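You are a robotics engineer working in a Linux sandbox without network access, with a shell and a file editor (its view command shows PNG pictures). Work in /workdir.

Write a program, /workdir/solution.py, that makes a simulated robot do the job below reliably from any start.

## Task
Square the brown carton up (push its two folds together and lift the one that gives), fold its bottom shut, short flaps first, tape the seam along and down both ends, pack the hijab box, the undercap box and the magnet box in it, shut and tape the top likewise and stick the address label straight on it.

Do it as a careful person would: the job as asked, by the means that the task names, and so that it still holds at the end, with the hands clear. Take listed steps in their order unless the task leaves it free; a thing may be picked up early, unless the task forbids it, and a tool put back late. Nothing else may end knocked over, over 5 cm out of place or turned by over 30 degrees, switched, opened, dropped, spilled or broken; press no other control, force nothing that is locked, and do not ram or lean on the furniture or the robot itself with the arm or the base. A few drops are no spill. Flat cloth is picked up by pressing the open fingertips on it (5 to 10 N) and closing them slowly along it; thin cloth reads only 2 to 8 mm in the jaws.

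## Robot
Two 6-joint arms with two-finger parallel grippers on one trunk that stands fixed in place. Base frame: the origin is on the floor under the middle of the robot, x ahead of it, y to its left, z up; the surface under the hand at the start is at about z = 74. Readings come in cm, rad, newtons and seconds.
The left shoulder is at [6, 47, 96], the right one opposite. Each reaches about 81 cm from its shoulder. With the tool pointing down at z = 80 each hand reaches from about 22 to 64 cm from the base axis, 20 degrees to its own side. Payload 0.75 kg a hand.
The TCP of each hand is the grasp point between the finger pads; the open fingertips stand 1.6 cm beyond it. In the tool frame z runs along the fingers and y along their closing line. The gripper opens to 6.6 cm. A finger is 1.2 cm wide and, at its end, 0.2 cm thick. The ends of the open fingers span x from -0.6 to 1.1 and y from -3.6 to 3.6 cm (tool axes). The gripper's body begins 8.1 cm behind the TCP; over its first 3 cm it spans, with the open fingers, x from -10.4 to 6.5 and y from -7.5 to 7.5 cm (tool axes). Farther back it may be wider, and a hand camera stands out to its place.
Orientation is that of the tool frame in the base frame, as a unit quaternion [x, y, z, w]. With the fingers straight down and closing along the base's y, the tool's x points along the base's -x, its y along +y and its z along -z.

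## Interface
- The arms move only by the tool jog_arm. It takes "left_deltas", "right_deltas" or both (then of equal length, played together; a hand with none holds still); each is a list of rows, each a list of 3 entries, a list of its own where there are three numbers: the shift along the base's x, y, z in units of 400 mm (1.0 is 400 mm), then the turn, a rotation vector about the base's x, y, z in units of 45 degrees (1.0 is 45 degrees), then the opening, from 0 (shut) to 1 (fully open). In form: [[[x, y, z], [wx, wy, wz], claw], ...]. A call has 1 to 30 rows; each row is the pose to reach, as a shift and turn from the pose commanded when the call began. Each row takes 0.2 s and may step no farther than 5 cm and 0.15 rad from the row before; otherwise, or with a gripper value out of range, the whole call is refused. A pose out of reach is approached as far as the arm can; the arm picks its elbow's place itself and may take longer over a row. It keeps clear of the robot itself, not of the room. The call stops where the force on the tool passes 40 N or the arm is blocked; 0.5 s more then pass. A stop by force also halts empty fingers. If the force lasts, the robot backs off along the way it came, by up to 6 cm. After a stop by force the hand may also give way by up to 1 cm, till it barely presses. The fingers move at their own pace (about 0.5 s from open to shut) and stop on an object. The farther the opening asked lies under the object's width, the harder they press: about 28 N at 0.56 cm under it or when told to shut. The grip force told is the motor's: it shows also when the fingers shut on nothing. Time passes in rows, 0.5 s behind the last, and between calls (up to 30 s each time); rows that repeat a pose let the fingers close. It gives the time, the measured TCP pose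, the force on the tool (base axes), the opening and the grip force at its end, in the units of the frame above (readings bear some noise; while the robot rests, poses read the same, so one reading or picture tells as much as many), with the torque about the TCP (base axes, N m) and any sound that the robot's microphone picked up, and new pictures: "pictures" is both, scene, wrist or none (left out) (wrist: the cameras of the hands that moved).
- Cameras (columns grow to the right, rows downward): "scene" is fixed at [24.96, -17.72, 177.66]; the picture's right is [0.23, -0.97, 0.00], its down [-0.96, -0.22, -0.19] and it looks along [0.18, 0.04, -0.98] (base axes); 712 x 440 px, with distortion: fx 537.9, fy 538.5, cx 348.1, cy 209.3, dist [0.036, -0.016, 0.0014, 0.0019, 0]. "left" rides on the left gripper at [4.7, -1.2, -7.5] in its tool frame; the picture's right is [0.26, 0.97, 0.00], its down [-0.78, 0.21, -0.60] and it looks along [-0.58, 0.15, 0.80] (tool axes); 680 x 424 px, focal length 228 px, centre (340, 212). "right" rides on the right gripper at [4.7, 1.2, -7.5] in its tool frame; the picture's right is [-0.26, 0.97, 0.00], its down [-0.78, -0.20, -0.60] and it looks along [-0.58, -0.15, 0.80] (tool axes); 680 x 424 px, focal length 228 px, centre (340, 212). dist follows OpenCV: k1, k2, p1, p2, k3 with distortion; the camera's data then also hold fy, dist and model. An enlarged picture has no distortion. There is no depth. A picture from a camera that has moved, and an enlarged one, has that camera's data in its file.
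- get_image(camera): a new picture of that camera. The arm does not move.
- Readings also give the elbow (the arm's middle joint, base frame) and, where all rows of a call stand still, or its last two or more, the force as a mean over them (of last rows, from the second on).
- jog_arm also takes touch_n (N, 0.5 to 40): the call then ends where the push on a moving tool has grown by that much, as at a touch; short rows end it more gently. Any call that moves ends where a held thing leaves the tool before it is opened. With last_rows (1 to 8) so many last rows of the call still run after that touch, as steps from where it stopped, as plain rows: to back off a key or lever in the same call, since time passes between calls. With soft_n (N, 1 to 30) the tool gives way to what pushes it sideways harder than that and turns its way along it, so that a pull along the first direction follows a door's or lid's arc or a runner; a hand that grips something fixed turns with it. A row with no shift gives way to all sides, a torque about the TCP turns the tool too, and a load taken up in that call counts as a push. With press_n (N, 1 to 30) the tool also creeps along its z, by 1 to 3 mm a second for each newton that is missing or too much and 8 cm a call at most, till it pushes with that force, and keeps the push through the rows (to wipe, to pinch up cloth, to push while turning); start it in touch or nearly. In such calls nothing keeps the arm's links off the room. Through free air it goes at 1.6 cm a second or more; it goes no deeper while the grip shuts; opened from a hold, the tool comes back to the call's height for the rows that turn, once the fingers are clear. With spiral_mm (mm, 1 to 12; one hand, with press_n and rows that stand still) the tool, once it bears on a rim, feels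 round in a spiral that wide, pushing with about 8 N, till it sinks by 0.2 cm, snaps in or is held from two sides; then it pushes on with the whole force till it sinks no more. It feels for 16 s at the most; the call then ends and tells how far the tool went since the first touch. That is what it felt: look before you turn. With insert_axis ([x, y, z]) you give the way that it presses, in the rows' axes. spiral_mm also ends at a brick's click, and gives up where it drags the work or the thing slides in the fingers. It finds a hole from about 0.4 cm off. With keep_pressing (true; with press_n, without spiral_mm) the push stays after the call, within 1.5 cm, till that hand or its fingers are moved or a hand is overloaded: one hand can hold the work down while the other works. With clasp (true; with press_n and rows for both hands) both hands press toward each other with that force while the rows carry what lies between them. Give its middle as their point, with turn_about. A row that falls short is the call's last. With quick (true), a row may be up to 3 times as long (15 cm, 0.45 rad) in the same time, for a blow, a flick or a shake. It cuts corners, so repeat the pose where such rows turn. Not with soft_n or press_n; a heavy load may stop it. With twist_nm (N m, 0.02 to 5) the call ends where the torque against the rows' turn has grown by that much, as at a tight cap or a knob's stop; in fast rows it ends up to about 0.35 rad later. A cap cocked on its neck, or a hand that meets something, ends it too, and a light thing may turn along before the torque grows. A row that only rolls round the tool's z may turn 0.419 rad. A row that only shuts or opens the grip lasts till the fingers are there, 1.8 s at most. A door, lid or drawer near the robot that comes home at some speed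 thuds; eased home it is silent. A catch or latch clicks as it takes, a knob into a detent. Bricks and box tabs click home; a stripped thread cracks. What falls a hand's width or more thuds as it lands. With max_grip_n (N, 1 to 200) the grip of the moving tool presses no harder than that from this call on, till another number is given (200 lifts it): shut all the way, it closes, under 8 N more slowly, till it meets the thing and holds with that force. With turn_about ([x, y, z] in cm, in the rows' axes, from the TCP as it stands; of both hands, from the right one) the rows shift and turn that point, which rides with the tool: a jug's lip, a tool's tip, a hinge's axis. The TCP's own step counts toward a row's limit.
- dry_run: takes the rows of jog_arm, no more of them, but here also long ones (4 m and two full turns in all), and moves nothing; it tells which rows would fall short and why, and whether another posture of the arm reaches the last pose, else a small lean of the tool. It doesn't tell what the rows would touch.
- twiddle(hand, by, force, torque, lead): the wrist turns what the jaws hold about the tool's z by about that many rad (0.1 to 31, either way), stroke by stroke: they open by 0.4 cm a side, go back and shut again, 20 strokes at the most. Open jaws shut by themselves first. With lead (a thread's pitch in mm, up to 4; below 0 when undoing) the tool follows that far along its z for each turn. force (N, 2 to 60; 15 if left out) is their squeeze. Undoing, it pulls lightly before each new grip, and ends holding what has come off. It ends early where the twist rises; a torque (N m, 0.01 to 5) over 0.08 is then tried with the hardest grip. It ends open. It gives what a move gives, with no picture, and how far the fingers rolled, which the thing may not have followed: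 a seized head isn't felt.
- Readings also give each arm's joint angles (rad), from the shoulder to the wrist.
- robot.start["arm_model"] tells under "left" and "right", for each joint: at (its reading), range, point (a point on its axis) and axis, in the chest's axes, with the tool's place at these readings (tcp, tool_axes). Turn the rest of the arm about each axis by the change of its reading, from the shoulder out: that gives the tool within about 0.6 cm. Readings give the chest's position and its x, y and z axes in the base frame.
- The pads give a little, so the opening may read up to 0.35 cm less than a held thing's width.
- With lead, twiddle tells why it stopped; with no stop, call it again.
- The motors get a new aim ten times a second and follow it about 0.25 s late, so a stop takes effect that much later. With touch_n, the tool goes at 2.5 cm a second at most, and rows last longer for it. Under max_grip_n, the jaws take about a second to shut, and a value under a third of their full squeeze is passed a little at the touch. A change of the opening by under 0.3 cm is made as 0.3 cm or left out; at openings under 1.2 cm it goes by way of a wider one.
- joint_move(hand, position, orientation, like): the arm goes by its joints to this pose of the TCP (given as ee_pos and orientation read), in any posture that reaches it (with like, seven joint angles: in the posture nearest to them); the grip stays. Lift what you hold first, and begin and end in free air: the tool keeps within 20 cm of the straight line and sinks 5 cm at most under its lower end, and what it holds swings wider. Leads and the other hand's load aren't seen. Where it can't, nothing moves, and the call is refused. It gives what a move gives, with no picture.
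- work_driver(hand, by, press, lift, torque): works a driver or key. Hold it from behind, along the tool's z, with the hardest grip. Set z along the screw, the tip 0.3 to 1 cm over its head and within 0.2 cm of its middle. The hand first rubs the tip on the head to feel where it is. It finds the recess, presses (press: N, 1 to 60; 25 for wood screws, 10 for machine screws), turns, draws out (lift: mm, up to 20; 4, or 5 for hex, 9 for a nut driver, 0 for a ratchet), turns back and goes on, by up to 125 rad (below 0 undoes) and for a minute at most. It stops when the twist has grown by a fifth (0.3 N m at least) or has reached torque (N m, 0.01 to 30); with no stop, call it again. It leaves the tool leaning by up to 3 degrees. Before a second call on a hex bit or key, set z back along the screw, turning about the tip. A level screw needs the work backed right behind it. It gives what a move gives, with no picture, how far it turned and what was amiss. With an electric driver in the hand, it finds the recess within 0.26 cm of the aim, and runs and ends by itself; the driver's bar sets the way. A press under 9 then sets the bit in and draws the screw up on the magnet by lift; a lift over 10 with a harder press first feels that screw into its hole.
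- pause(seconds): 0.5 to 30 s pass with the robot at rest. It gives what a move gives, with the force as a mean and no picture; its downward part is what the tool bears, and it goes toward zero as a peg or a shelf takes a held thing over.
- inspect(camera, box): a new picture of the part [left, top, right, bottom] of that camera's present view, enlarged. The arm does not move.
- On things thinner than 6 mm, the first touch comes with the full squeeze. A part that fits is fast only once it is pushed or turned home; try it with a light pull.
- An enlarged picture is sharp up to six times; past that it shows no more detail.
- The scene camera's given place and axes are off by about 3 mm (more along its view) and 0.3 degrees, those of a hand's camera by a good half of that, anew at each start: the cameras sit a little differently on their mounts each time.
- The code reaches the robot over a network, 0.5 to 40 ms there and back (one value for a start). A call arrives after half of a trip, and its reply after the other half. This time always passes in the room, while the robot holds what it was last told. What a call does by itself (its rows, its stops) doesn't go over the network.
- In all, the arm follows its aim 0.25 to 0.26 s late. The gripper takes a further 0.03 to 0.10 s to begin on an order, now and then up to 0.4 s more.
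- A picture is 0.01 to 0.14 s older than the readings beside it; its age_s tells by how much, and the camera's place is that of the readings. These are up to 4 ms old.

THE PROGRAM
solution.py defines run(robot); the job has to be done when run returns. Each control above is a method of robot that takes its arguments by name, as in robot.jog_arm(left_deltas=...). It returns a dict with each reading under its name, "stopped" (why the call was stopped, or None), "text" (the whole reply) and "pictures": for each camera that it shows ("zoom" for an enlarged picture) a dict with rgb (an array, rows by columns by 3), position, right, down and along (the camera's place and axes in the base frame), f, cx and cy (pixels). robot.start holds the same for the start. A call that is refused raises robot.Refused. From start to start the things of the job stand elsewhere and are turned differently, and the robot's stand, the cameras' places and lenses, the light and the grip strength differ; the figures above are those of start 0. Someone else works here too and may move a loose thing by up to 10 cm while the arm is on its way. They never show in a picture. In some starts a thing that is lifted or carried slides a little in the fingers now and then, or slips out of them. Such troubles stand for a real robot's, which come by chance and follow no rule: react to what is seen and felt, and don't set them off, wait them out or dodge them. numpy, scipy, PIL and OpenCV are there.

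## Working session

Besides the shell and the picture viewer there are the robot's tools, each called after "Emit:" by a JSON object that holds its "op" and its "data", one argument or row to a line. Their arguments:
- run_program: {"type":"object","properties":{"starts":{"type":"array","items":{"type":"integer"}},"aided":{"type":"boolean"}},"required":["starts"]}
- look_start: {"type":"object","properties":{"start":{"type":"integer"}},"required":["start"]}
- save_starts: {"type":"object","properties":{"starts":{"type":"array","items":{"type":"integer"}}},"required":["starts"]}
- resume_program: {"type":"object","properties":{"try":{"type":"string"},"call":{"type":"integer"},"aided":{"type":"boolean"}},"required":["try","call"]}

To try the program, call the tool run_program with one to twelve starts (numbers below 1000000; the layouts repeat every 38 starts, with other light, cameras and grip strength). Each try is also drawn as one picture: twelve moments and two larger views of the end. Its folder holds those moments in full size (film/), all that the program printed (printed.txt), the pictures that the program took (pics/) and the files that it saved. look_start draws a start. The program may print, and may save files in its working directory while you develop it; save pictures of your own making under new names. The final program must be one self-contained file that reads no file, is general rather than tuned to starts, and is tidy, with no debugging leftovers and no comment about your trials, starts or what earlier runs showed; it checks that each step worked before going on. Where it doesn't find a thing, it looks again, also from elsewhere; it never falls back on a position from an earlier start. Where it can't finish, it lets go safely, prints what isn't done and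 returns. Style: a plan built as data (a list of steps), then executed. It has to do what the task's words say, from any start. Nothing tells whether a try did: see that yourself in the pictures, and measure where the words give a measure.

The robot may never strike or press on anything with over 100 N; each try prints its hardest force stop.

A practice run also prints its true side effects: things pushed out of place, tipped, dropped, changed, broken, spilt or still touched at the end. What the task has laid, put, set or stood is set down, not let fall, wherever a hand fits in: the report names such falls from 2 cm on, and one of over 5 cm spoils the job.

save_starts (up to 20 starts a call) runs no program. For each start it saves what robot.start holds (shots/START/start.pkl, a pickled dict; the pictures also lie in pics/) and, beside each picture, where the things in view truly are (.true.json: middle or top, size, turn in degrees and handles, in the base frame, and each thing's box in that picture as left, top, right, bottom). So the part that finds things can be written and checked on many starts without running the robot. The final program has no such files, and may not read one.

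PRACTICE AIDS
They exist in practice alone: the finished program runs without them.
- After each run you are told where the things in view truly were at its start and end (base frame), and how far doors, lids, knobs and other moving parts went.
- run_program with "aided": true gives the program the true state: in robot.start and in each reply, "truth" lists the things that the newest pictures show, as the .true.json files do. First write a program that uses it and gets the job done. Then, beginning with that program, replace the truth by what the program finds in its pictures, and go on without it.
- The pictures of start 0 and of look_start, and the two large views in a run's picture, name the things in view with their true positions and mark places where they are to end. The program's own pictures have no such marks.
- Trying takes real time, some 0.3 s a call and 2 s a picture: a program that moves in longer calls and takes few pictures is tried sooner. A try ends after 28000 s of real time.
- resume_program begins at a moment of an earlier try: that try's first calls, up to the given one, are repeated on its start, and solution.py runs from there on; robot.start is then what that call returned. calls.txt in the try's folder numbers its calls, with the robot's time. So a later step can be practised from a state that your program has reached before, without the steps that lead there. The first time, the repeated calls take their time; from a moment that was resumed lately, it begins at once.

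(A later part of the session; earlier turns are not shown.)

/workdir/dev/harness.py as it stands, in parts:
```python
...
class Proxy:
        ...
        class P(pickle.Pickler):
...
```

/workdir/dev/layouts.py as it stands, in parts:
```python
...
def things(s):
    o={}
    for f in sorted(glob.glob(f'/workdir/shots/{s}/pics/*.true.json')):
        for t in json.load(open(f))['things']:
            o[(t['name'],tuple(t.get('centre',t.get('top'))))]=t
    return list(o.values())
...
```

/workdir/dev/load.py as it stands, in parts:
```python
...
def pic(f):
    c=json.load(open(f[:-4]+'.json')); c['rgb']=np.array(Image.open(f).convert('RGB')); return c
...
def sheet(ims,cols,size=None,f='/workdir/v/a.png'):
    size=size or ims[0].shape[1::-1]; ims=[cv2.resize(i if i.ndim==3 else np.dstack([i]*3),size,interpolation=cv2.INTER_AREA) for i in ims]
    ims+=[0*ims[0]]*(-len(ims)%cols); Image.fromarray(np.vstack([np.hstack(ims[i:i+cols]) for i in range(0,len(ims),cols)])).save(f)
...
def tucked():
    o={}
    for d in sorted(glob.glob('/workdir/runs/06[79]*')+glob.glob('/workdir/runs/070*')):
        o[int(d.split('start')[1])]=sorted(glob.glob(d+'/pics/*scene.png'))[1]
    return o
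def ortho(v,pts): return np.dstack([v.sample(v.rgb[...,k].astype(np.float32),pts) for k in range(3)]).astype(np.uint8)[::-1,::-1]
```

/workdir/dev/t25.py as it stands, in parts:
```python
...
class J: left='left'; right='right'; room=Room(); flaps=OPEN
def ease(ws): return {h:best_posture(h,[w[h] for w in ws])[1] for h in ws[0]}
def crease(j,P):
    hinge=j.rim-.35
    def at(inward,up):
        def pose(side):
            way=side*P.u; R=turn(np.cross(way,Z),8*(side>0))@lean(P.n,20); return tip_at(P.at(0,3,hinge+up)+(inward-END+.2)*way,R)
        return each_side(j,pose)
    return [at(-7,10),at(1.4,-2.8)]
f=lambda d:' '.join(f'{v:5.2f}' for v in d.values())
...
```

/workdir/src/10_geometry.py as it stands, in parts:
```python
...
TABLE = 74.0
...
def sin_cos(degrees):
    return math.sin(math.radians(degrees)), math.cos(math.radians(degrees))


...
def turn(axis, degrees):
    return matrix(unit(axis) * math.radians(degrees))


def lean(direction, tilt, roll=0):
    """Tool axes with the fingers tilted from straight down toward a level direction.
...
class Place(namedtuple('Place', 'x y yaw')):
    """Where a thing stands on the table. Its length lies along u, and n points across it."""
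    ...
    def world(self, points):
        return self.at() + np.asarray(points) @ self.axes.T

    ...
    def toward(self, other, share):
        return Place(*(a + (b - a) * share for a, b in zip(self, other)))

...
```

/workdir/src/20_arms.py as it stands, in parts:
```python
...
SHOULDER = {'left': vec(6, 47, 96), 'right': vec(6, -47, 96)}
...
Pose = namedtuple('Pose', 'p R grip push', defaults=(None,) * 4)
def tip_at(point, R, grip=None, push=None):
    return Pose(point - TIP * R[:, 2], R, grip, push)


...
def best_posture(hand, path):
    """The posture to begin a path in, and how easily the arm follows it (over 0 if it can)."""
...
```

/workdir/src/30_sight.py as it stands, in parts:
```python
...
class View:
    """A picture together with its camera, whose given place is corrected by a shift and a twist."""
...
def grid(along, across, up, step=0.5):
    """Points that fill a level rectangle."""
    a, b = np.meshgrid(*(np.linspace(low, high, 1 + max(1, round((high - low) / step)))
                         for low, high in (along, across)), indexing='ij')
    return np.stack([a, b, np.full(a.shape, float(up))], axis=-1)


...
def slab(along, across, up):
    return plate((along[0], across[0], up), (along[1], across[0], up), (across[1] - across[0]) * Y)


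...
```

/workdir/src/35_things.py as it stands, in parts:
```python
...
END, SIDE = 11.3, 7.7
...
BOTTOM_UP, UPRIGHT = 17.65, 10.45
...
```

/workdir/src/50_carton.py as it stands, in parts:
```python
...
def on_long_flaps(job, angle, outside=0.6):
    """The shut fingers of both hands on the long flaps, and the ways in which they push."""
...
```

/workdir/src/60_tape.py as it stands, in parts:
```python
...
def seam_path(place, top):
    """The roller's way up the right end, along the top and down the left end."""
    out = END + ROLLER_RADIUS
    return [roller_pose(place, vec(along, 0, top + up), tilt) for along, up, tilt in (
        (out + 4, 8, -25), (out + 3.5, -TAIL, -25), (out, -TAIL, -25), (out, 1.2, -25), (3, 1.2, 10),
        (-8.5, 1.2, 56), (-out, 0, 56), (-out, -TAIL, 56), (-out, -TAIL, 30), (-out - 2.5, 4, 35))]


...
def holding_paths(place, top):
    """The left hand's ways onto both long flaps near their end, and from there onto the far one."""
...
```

```bash
cd /workdir/dev; cat > t29.py <<'E'
from t25 import *
def cl(P,side,up,roll,a,gap=0):
    way=side*P.u
    return tip_at(P.at(up=up)-(END+.05+gap)*way,turn(-P.u,roll)@lean(way,90-a),.6)
def flip(P,side,o=-25,T=26):
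    mid=P._replace(yaw=P.yaw-10)
    return [cl(P,side,27,180+o,-T,5),cl(P,side,11.6,180+o,-T,2)]+[cl(P.toward(mid,sin_cos(r)[0]),side,17.5,r+o,T*sin_cos(r)[1]) for r in range(180,-1,-15)]+[cl(P,side,5.5,o,T,2),cl(P,side,21,o,T,5)]
def pack(P,sg,lam,z,off):
    R=turn(-P.n,lam)@lean(sg*P.n,20); return Pose(P.at(0,sg*off,z),R)
for P in[Place(x,y,w) for x in(38.5,40,42.5) for y in(-2,-5) for w in(-50,-54,-58)]:
    j=J(); j.carton=P; o=f'{str(tuple(P)):16}'
    for j.rim in(BOTTOM_UP,UPRIGHT):
        o+='|cr '+f(ease(crease(j,P)))+' lg '+f(ease([on_long_flaps(j,a) for a in(-75 if j.rim<12 else -20,0,45,90)]))+f" gun {best_posture('right',seam_path(P,j.rim+.2))[1]:5.2f} h {best_posture('left',holding_paths(P,j.rim+.2))[1]:5.2f}"
    o+='|flip '+' '.join(f"{best_posture(h,flip(P,s))[1]:5.2f}" for h,s in(('left',1),('right',-1)))
    o+='|lam '+' '.join(str(next((l for l in range(0,40,2) if best_posture('left',[pack(P,sg,l,3.6,2.5),pack(P,sg,l,10,0)])[1]>.05),None)) for sg in(1,-1))
    print(o)
E
python t29.py
```

```text
(38.5, -2, -50) |cr  0.65  0.12 lg  0.40  0.34 gun  0.18 h  0.05|cr  0.54  0.42 lg  0.30  0.01 gun  0.21 h  0.25|flip  0.37  0.09|lam 12 8
(38.5, -2, -54) |cr  0.67  0.24 lg  0.47  0.32 gun  0.06 h  0.44|cr  0.56  0.49 lg  0.37 -0.02 gun  0.12 h  0.23|flip  0.28  0.15|lam 12 10
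(38.5, -2, -58) |cr  0.68  0.35 lg  0.54  0.31 gun -0.15 h  0.36|cr  0.57  0.51 lg  0.38 -0.00 gun -0.08 h  0.23|flip  0.15  0.17|lam 10 10
(38.5, -5, -50) |cr  0.56  0.27 lg  0.41  0.32 gun  0.18 h  0.10|cr  0.46  0.49 lg  0.29  0.01 gun  0.30 h  0.30|flip  0.34  0.11|lam 22 14
(38.5, -5, -54) |cr  0.58  0.38 lg  0.48  0.30 gun  0.20 h  0.06|cr  0.48  0.48 lg  0.37 -0.04 gun  0.23 h  0.29|flip  0.31  0.18|lam 20 16
(38.5, -5, -58) |cr  0.59  0.49 lg  0.42  0.28 gun  0.14 h  0.17|cr  0.49  0.47 lg  0.33 -0.04 gun  0.15 h  0.28|flip  0.19  0.13|lam 18 18
(40, -2, -50)   |cr  0.63  0.01 lg  0.43  0.37 gun  0.16 h  0.46|cr  0.52  0.30 lg  0.32  0.03 gun  0.21 h  0.26|flip  0.35 -0.05|lam 14 10
(40, -2, -54)   |cr  0.65  0.13 lg  0.50  0.34 gun  0.06 h  0.37|cr  0.54  0.42 lg  0.39 -0.00 gun  0.12 h  0.25|flip  0.24  0.11|lam 14 12
(40, -2, -58)   |cr  0.66  0.24 lg  0.47  0.33 gun -0.16 h  0.24|cr  0.55  0.48 lg  0.34 -0.00 gun -0.08 h  0.25|flip  0.11  0.18|lam 12 14
(40, -5, -50)   |cr  0.50  0.16 lg  0.44  0.35 gun  0.16 h  0.10|cr  0.44  0.45 lg  0.33  0.03 gun  0.30 h  0.31|flip  0.32  0.02|lam 24 18
(40, -5, -54)   |cr  0.54  0.27 lg  0.46  0.32 gun  0.19 h  0.06|cr  0.46  0.50 lg  0.34 -0.02 gun  0.23 h  0.30|flip  0.27  0.14|lam 22 20
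(40, -5, -58)   |cr  0.57  0.38 lg  0.31  0.30 gun  0.14 h  0.06|cr  0.47  0.49 lg  0.28 -0.04 gun  0.15 h  0.19|flip  0.15  0.17|lam 20 20
(42.5, -2, -50) |cr  0.59 -0.17 lg  0.49  0.40 gun  0.13 h  0.05|cr  0.49  0.10 lg  0.38  0.07 gun  0.20 h  0.28|flip  0.29 -0.29|lam 18 16
(42.5, -2, -54) |cr  0.60 -0.06 lg  0.42  0.38 gun  0.05 h  0.17|cr  0.50  0.22 lg  0.32  0.03 gun  0.12 h  0.28|flip  0.17 -0.05|lam 16 18
(42.5, -2, -58) |cr  0.62  0.06 lg  0.26  0.36 gun -0.18 h  0.06|cr  0.51  0.34 lg  0.26  0.01 gun -0.10 h  0.18|flip  0.06  0.11|lam 16 20
(42.5, -5, -50) |cr  0.39 -0.04 lg  0.40  0.38 gun  0.14 h  0.10|cr  0.40  0.25 lg  0.33  0.08 gun  0.29 h  0.25|flip  0.29 -0.22|lam 28 22
(42.5, -5, -54) |cr  0.43  0.08 lg  0.26  0.35 gun  0.17 h  0.08|cr  0.42  0.37 lg  0.27  0.02 gun  0.22 h  0.12|flip  0.20  0.01|lam 26 24
(42.5, -5, -58) |cr  0.46  0.19 lg  0.11  0.33 gun  0.12 h  0.04|cr  0.43  0.49 lg  0.13 -0.01 gun  0.14 h -0.00|flip  0.09  0.13|lam 24 26
```

```bash
cd /workdir/dev; cat > t30.py <<'E'
from load import *
T=tucked(); ims=[]
for s in (0,14,16,24,25,35,37,3,31,36,26,1):
    v=View(pic(T[s])); pts=grid((18,72),(-40,60),TABLE,.2); im=ortho(v,pts).copy()
    P=lambda p:(int((60-p[1])*5),int((72-p[0])*5))
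    c=Place(38.5,-3,-53)
    for w,col in((SIDE,(0,0,255)),(12,(0,160,255))):
        cv2.polylines(im,[np.array([P(p) for p in c.world(slab((-END,END),(-w,w),0))])],True,col,1,cv2.LINE_AA)
    cv2.circle(im,P(SHOULDER['left']),56*5,(255,0,255),1); cv2.putText(im,str(s),(3,14),0,.5,(255,255,0),2)
    ims.append(im)
sheet(ims,3)
E
python t30.py
```

```text
Traceback (most recent call last):
  File "/workdir/dev/t30.py", line 4, in <module>
    v=View(pic(T[s])); pts=grid((18,72),(-40,60),TABLE,.2); im=ortho(v,pts).copy()
               ~^^^
KeyError: 0
```

View /workdir/v/a.png

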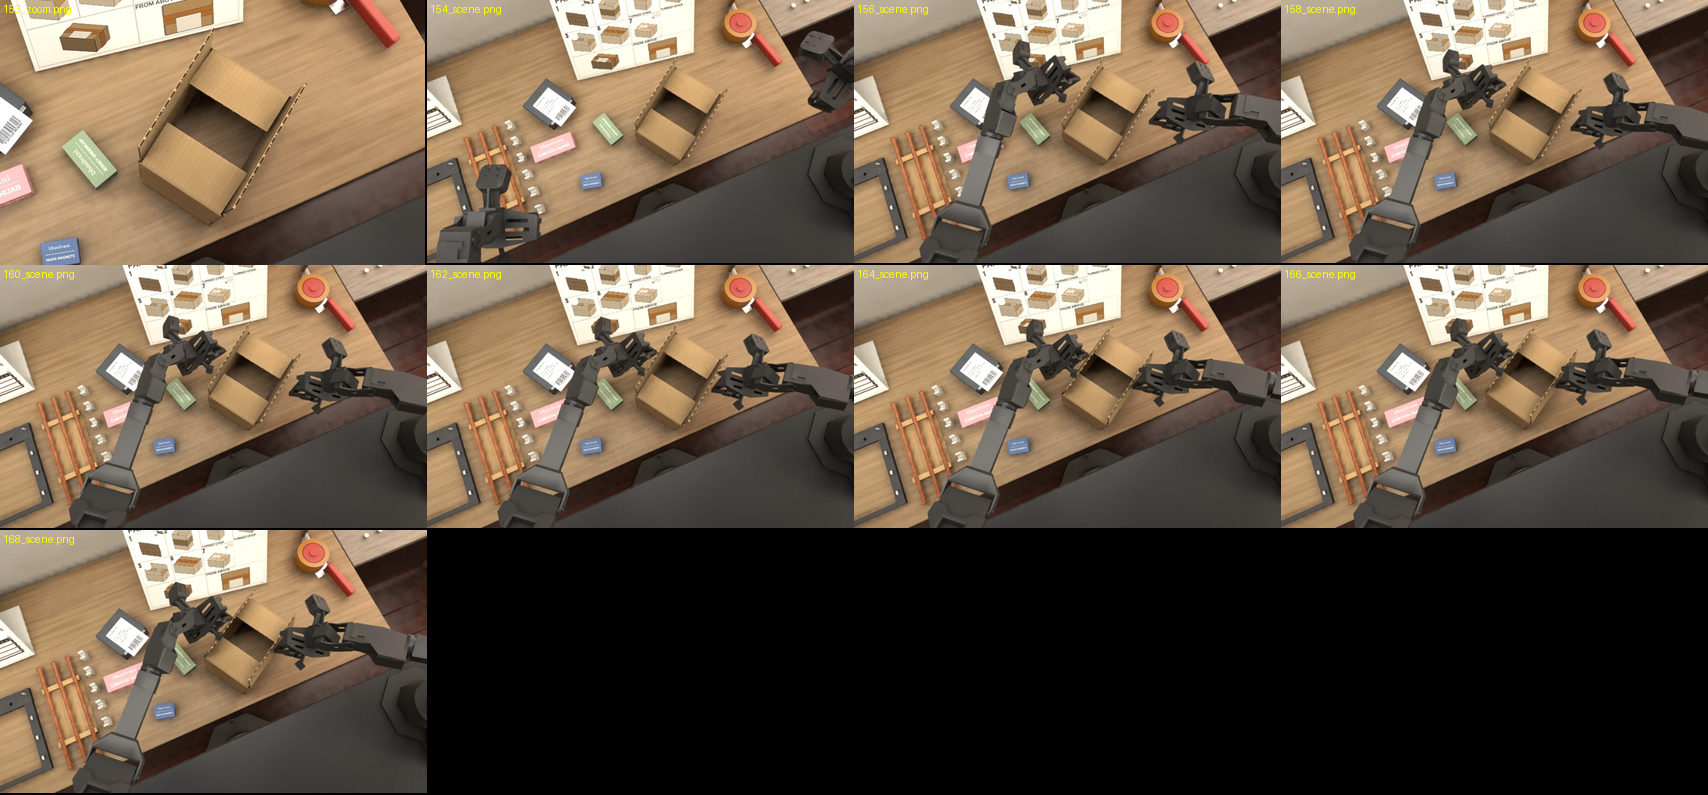

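```bash
cd /workdir/dev; python -c "
from load import *
print(sorted(tucked()))"; ls ../runs | grep -E '^06[7-9]|^070' | tr '\n' ' '; sed -i 's/pic(T\[s\])/pic(T.get(s) or T.get(s+38) or f"\/workdir\/shots\/{s}\/pics\/000_scene.png")/' t30.py; ls ../shots/0/pics; python t30.py
```

```text
[1, 6, 8, 10, 12, 15, 26, 29, 32, 36]
067_start12 067_start15 067_start26 067_start32 067_start6 067_start8 068_start15 068_start32 069_start12 069_start15 069_start32 070_start1 070_start10 070_start12 070_start29 070_start36 000_left.json
000_left.png
000_left.true.json
000_right.json
000_right.png
000_right.true.json
000_scene.json
000_scene.png
000_scene.true.json
```

View /workdir/v/a.png

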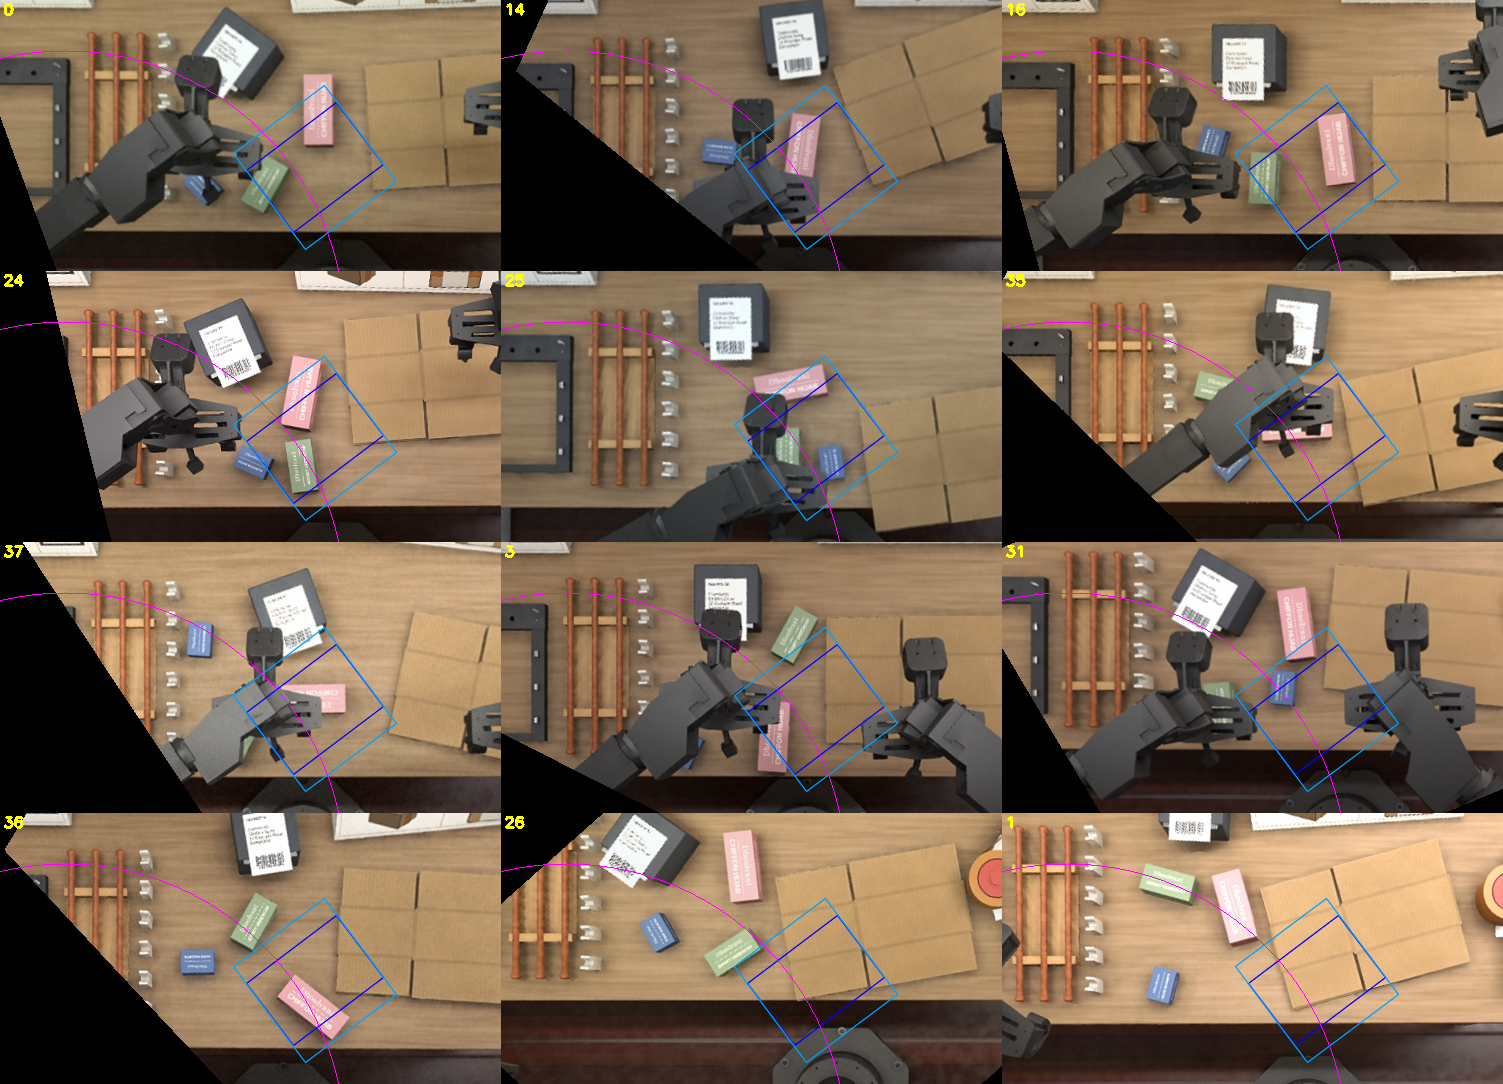

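```bash
cd /workdir/dev; cat x_pack.py | cut -c1-220 | head -70; python -c "
from load import *
for t in things(24): print({k:v for k,v in t.items() if k not in('box',)}) if 'carton' not in t['name'] else 0" | cut -c1-200; grep -n "def run" -A40 ../runs/066_start22/solution.py | cut -c1-240
```

```text
from x_tape import *
def cl3(m,u,ph,gap=0,F=0,t=8):
    o={}
    for h,d in(('left',u),('right',-u)):
        R=rot(np.cross(Z,d),t*abs(math.cos(math.radians(ph))))@rot(-u,ph)@lean(d,90); o[h]=(m-(11.35+gap)*d-1.6*R[:,2],R,1,F*d)
    return o
def flip(b,c,u,to):
    m=c+11*Z; hi=to+16*Z; lo=to+7.3*Z
    A=[cl3(m+17*Z,u,180,7,t=25),cl3(m+3*Z,u,180,4,t=16),cl3(m,u,180,2,t=14)]; B=[cl3(m+5*Z,u,180,F=6,t=14),cl3(hi,u,180,F=6,t=14)]; C=[cl3(hi,u,ph,F=6,t=np.interp(ph,[0,180],[12,14])) for ph in range(170,-1,-10)]
    begin(b,A+B+C); both(b,A[1:],free=True); b.settle()
    both(b,[cl3(m,u,180,t=14),cl3(m,u,180,F=6,t=14)],speed=1); print([feel(b,h).round(1) for h in HANDS])
    both(b,B,speed=2); show(look(b),'lift')
    both(b,C[:9]); show(look(b),'half'); both(b,C[9:]); show(look(b),'turned')
    both(b,[cl3(lo+1.5*Z,u,0,F=6,t=12)],speed=1.5); show(look(b),'low')
    both(b,[cl3(lo,u,0,F=6,t=12)],speed=1); show(look(b),'low')
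    both(b,[cl3(lo,u,0,t=12),cl3(lo,u,0,3,t=12)],speed=1); show(look(b),'let go')
    both(b,[cl3(lo+20*Z,u,0,7,t=30)]); home(b)
def cl3(m,u,ph,gap=0,F=0,t=8,g=.3):
    o={}
    for h,d in(('left',u),('right',-u)):
        R=rot(np.cross(Z,d),t*abs(math.cos(math.radians(ph))))@rot(-u,ph)@lean(d,90); o[h]=(m-(11.35+gap)*d-1.6*R[:,2],R,g,F*d)
    return o
def squeeze(b,pose,u,want):
    F=want
    for h in HANDS: b.point[h]=1.6*Z
    for k in range(4):
        both(b,[pose(F)],speed=1); f=(feel(b,'right')@u-feel(b,'left')@u)/2; print('  squeeze',round(F,1),[feel(b,h).round(1) for h in HANDS])
        F=np.clip(F+1.1*(want-f),0,want+6)
        if abs(want-f)<1: break
    return F
def flip(b,c,u,to):
    m=c+11.6*Z; hi=to+17.5*Z; lo=to+6.3*Z
    A=[cl3(m+17*Z,u,180,7,t=25),cl3(m+3*Z,u,180,4,t=16),cl3(m,u,180,2,t=12)]; C=lambda F:[cl3(hi,u,ph,F=F,t=12) for ph in range(180,-1,-10)]
    begin(b,A+C(0)); both(b,A[1:],free=True); b.settle()
    both(b,[cl3(m,u,180,t=12)],speed=1); F=squeeze(b,lambda F:cl3(m,u,180,F=F,t=12),u,8); C=C(F)
    both(b,C[:1],speed=2); show(look(b),'lift')
    both(b,C[1:10]); show(look(b),'half'); print([feel(b,h).round(1) for h in HANDS]); both(b,C[10:]); show(look(b),'turned'); print([feel(b,h).round(1) for h in HANDS])
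    both(b,[cl3(lo+1.5*Z,u,0,F=F,t=12)],speed=1.5); show(look(b),'low')
    both(b,[cl3(lo,u,0,F=F,t=12)],speed=1); show(look(b),'low')
    both(b,[cl3(lo,u,0,t=12),cl3(lo,u,0,3,t=12)],speed=1); show(look(b),'let go')
    both(b,[cl3(lo+20*Z,u,0,7,t=30)]); home(b)
def shift(b,c,u,to,u2,z,want=6):
    m=c+(z-74)*Z; m2=to+(z-74)*Z; a0=math.degrees(math.atan2(u[1],u[0])); a1=math.degrees(math.atan2(u2[1],u2[0])); t=25
    A=[cl3(m+15*Z,u,0,4,t=35),cl3(m+2*Z,u,0,3,t=t),cl3(m,u,0,2,t=t)]; B=lambda F:[cl3(m+(m2-m)*k/6+2*Z,hd(a0+(a1-a0)*k/6),0,F=F,t=t) for k in range(7)]
    E=[cl3(m2,u2,0,t=t),cl3(m2,u2,0,3,t=t),cl3(m2+15*Z,u2,0,4,t=35)]
    begin(b,A+B(0)+E); both(b,A[1:],free=True); b.settle()
    both(b,[cl3(m,u,0,t=t)],speed=1); F=squeeze(b,lambda F:cl3(m,u,0,F=F,t=t),u,want)
    both(b,B(F),speed=2,turn=.08); show(look(b),'moved'); both(b,[cl3(m2-.3*Z,u2,0,F=F,t=t)],speed=1)
    both(b,E[:2],speed=1); both(b,E[2:]); home(b); show(look(b),'set')
def tops(r): return {''.join(w[0] for w in k.split()):t['now'] for k,t in parts(r).items() if 'top' in k}
def crease(b,c,u,zh,plan):
    n=np.cross(Z,u)
    def P(inw,upw,F=0,Fz=0,g=1):
        o=crease_pose(c,u,zh,inw,upw,g); return {h:o[h]+(F*d-Fz*Z,) for h,d in(('left',u),('right',-u))}
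    begin(b,[P(-7,10),P(1.4,-2.8)]); both(b,[P(-7,6)],free=True); b.settle()
    both(b,[P(-4.5,5.7),P(-3.4,5.5,2),P(-1,4.5,2,2),P(1,2.7,1,3),P(1.6,.5,0,3)],speed=1.5); print('flat',tops(look(b)))
    for angle,t in plan:
        both(b,[P(1.6,.5,0,3),P(1.4,-2.8,0,3)],speed=1.5); print('down',tops(look(b)))
        w={h:min(6.6,.55+(zh-b.tip(h)[2]+.4)*math.tan(math.radians(180-angle))) for h in HANDS}
        both(b,[{h:P(w[h]/2-.2,-2.8,0,2,(6.6+(w[h]-6.6)*k)/6.6)[h] for h in HANDS} for k in(.3,.6,1)],hold=4); print('pinch',tops(look(b)))
        while t>0: b.last=b.r.pause(seconds=min(t,30)); t-=30
        both(b,[P(1.2,-2.8)],hold=2); both(b,[P(1.2,3.5)],speed=2); print('free',angle,tops(look(b)))
    both(b,[P(-5,11)]); b.last=b.r.pause(seconds=30); print('later',tops(look(b)))
{'name': 'hijab box', 'centre': [47.0, -1.5, 75.9], 'size': [13.5, 5.5, 3.8], 'yaw': -10.0, 'tilt': 0, 'foot_top_z': [74.0, 77.8]}
{'name': 'undercap box', 'centre': [32.8, -1.4, 75.7], 'size': [10.0, 5.0, 3.4], 'yaw': 8.0, 'tilt': 0, 'foot_top_z': [74.0, 77.4]}
{'name': 'magnet box', 'centre': [33.7, 8.2, 75.3], 'size': [6.5, 4.5, 2.6], 'yaw': -114.0, 'tilt': 0, 'foot_top_z': [74.0, 76.6]}
{'name': 'address label', 'centre': [53.6, 11.0, 81.5], 'size': [7.6, 11.4, 0.0], 'yaw': -67.0, 'tilt': 0, 'foot_top_z': [81.4, 81.6]}
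{'name': 'rung bracket', 'centre': [32.5, 25.5, 76.1], 'size': [1.6, 2.6, 4.2], 'yaw': -94.0, 'tilt': 0, 'foot_top_z': [74.0, 78.2]}
{'name': 'rung bracket', 'centre': [38.3, 25.5, 76.1], 'size': [1.6, 2.6, 4.2], 'yaw': -90.0, 'tilt': 0, 'foot_top_z': [74.0, 78.2]}
{'name': 'rung bracket', 'centre': [44.1, 25.5, 76.1], 'size': [1.6, 2.6, 4.2], 'yaw': -86.0, 'tilt': 0, 'foot_top_z': [74.0, 78.2]}
6:def run(robot):
7-    robot.start.update(robot.pause(seconds=.5))
8-    b=Bot(robot); b.load('/workdir/runs/065_start22/state.pkl')
9-    c=V(40.1,-9.6,74); u=hd(-53); n=np.cross(Z,u); zt=91.85
10-    c,u=standing(look(b)); n=np.cross(Z,u); print(c,u)
11-    R=lean(u,90-22,-90)
12-    P=lambda s,z,g=0,R=R:(c+s*u+3*n+(zt-74+z)*Z-1.6*R[:,2],R,g)
13-    b.by('left',10*Z); b.go('left',*P(-2,10),free=True); b.settle('left'); r=lab(b,c,u,zt,'above'); zoom_scene(robot,r['pictures']['scene'],c+18*Z,12)
14-    for s,z in((-2,6.5),(-3,4.5),(-3.8,2.8),(-4.1,1.6)):
15-        b.go('left',*P(s,z),speed=1,free=True); r=lab(b,c,u,zt,z)
16-    zoom_scene(robot,r['pictures']['scene'],c+18*Z,12)
17-    RR=lean(-u,25); Q=lambda s,m,z,F=0:(c+s*u+(3+m)*n+(zt-74+z)*Z-1.6*RR[:,2],RR,.5,-F*Z)
18-    begin(b,[{'right':Q(3.5,0,8)[:3]}]); b.go('right',*Q(3.5,0,3),free=True); b.settle('right'); robot.get_image(camera='right')
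19-    b.point['right']=1.6*Z
20-    b.go('right',*Q(3.5,0,0,7),speed=1); print(feel(b,'right')); lab(b,c,u,zt,'pressed'); robot.get_image(camera='right')
21-    b.go('left',g=.15,hold=2); lab(b,c,u,zt,'open'); robot.get_image(camera='right')
22-    b.go('left',*P(-7,1.6,.15),speed=.7); lab(b,c,u,zt,'back'); robot.get_image(camera='right'); print(feel(b,'left'))
23-    b.go('left',*P(-13,4,.15),speed=1.5); r=lab(b,c,u,zt,'back'); robot.get_image(camera='right')
24-    for s in(0,-4):
25-        b.by('right',2*Z,f=O); b.go('right',*Q(s,0,2)); b.go('right',*Q(s,0,0,7),speed=1); lab(b,c,u,zt,'dab')
26-    b.by('right',8*Z,f=O); home(b); r=lab(b,c,u,zt,'end'); zoom_scene(robot,r['pictures']['scene'],c+18*Z,12)
27-    b.save()
```

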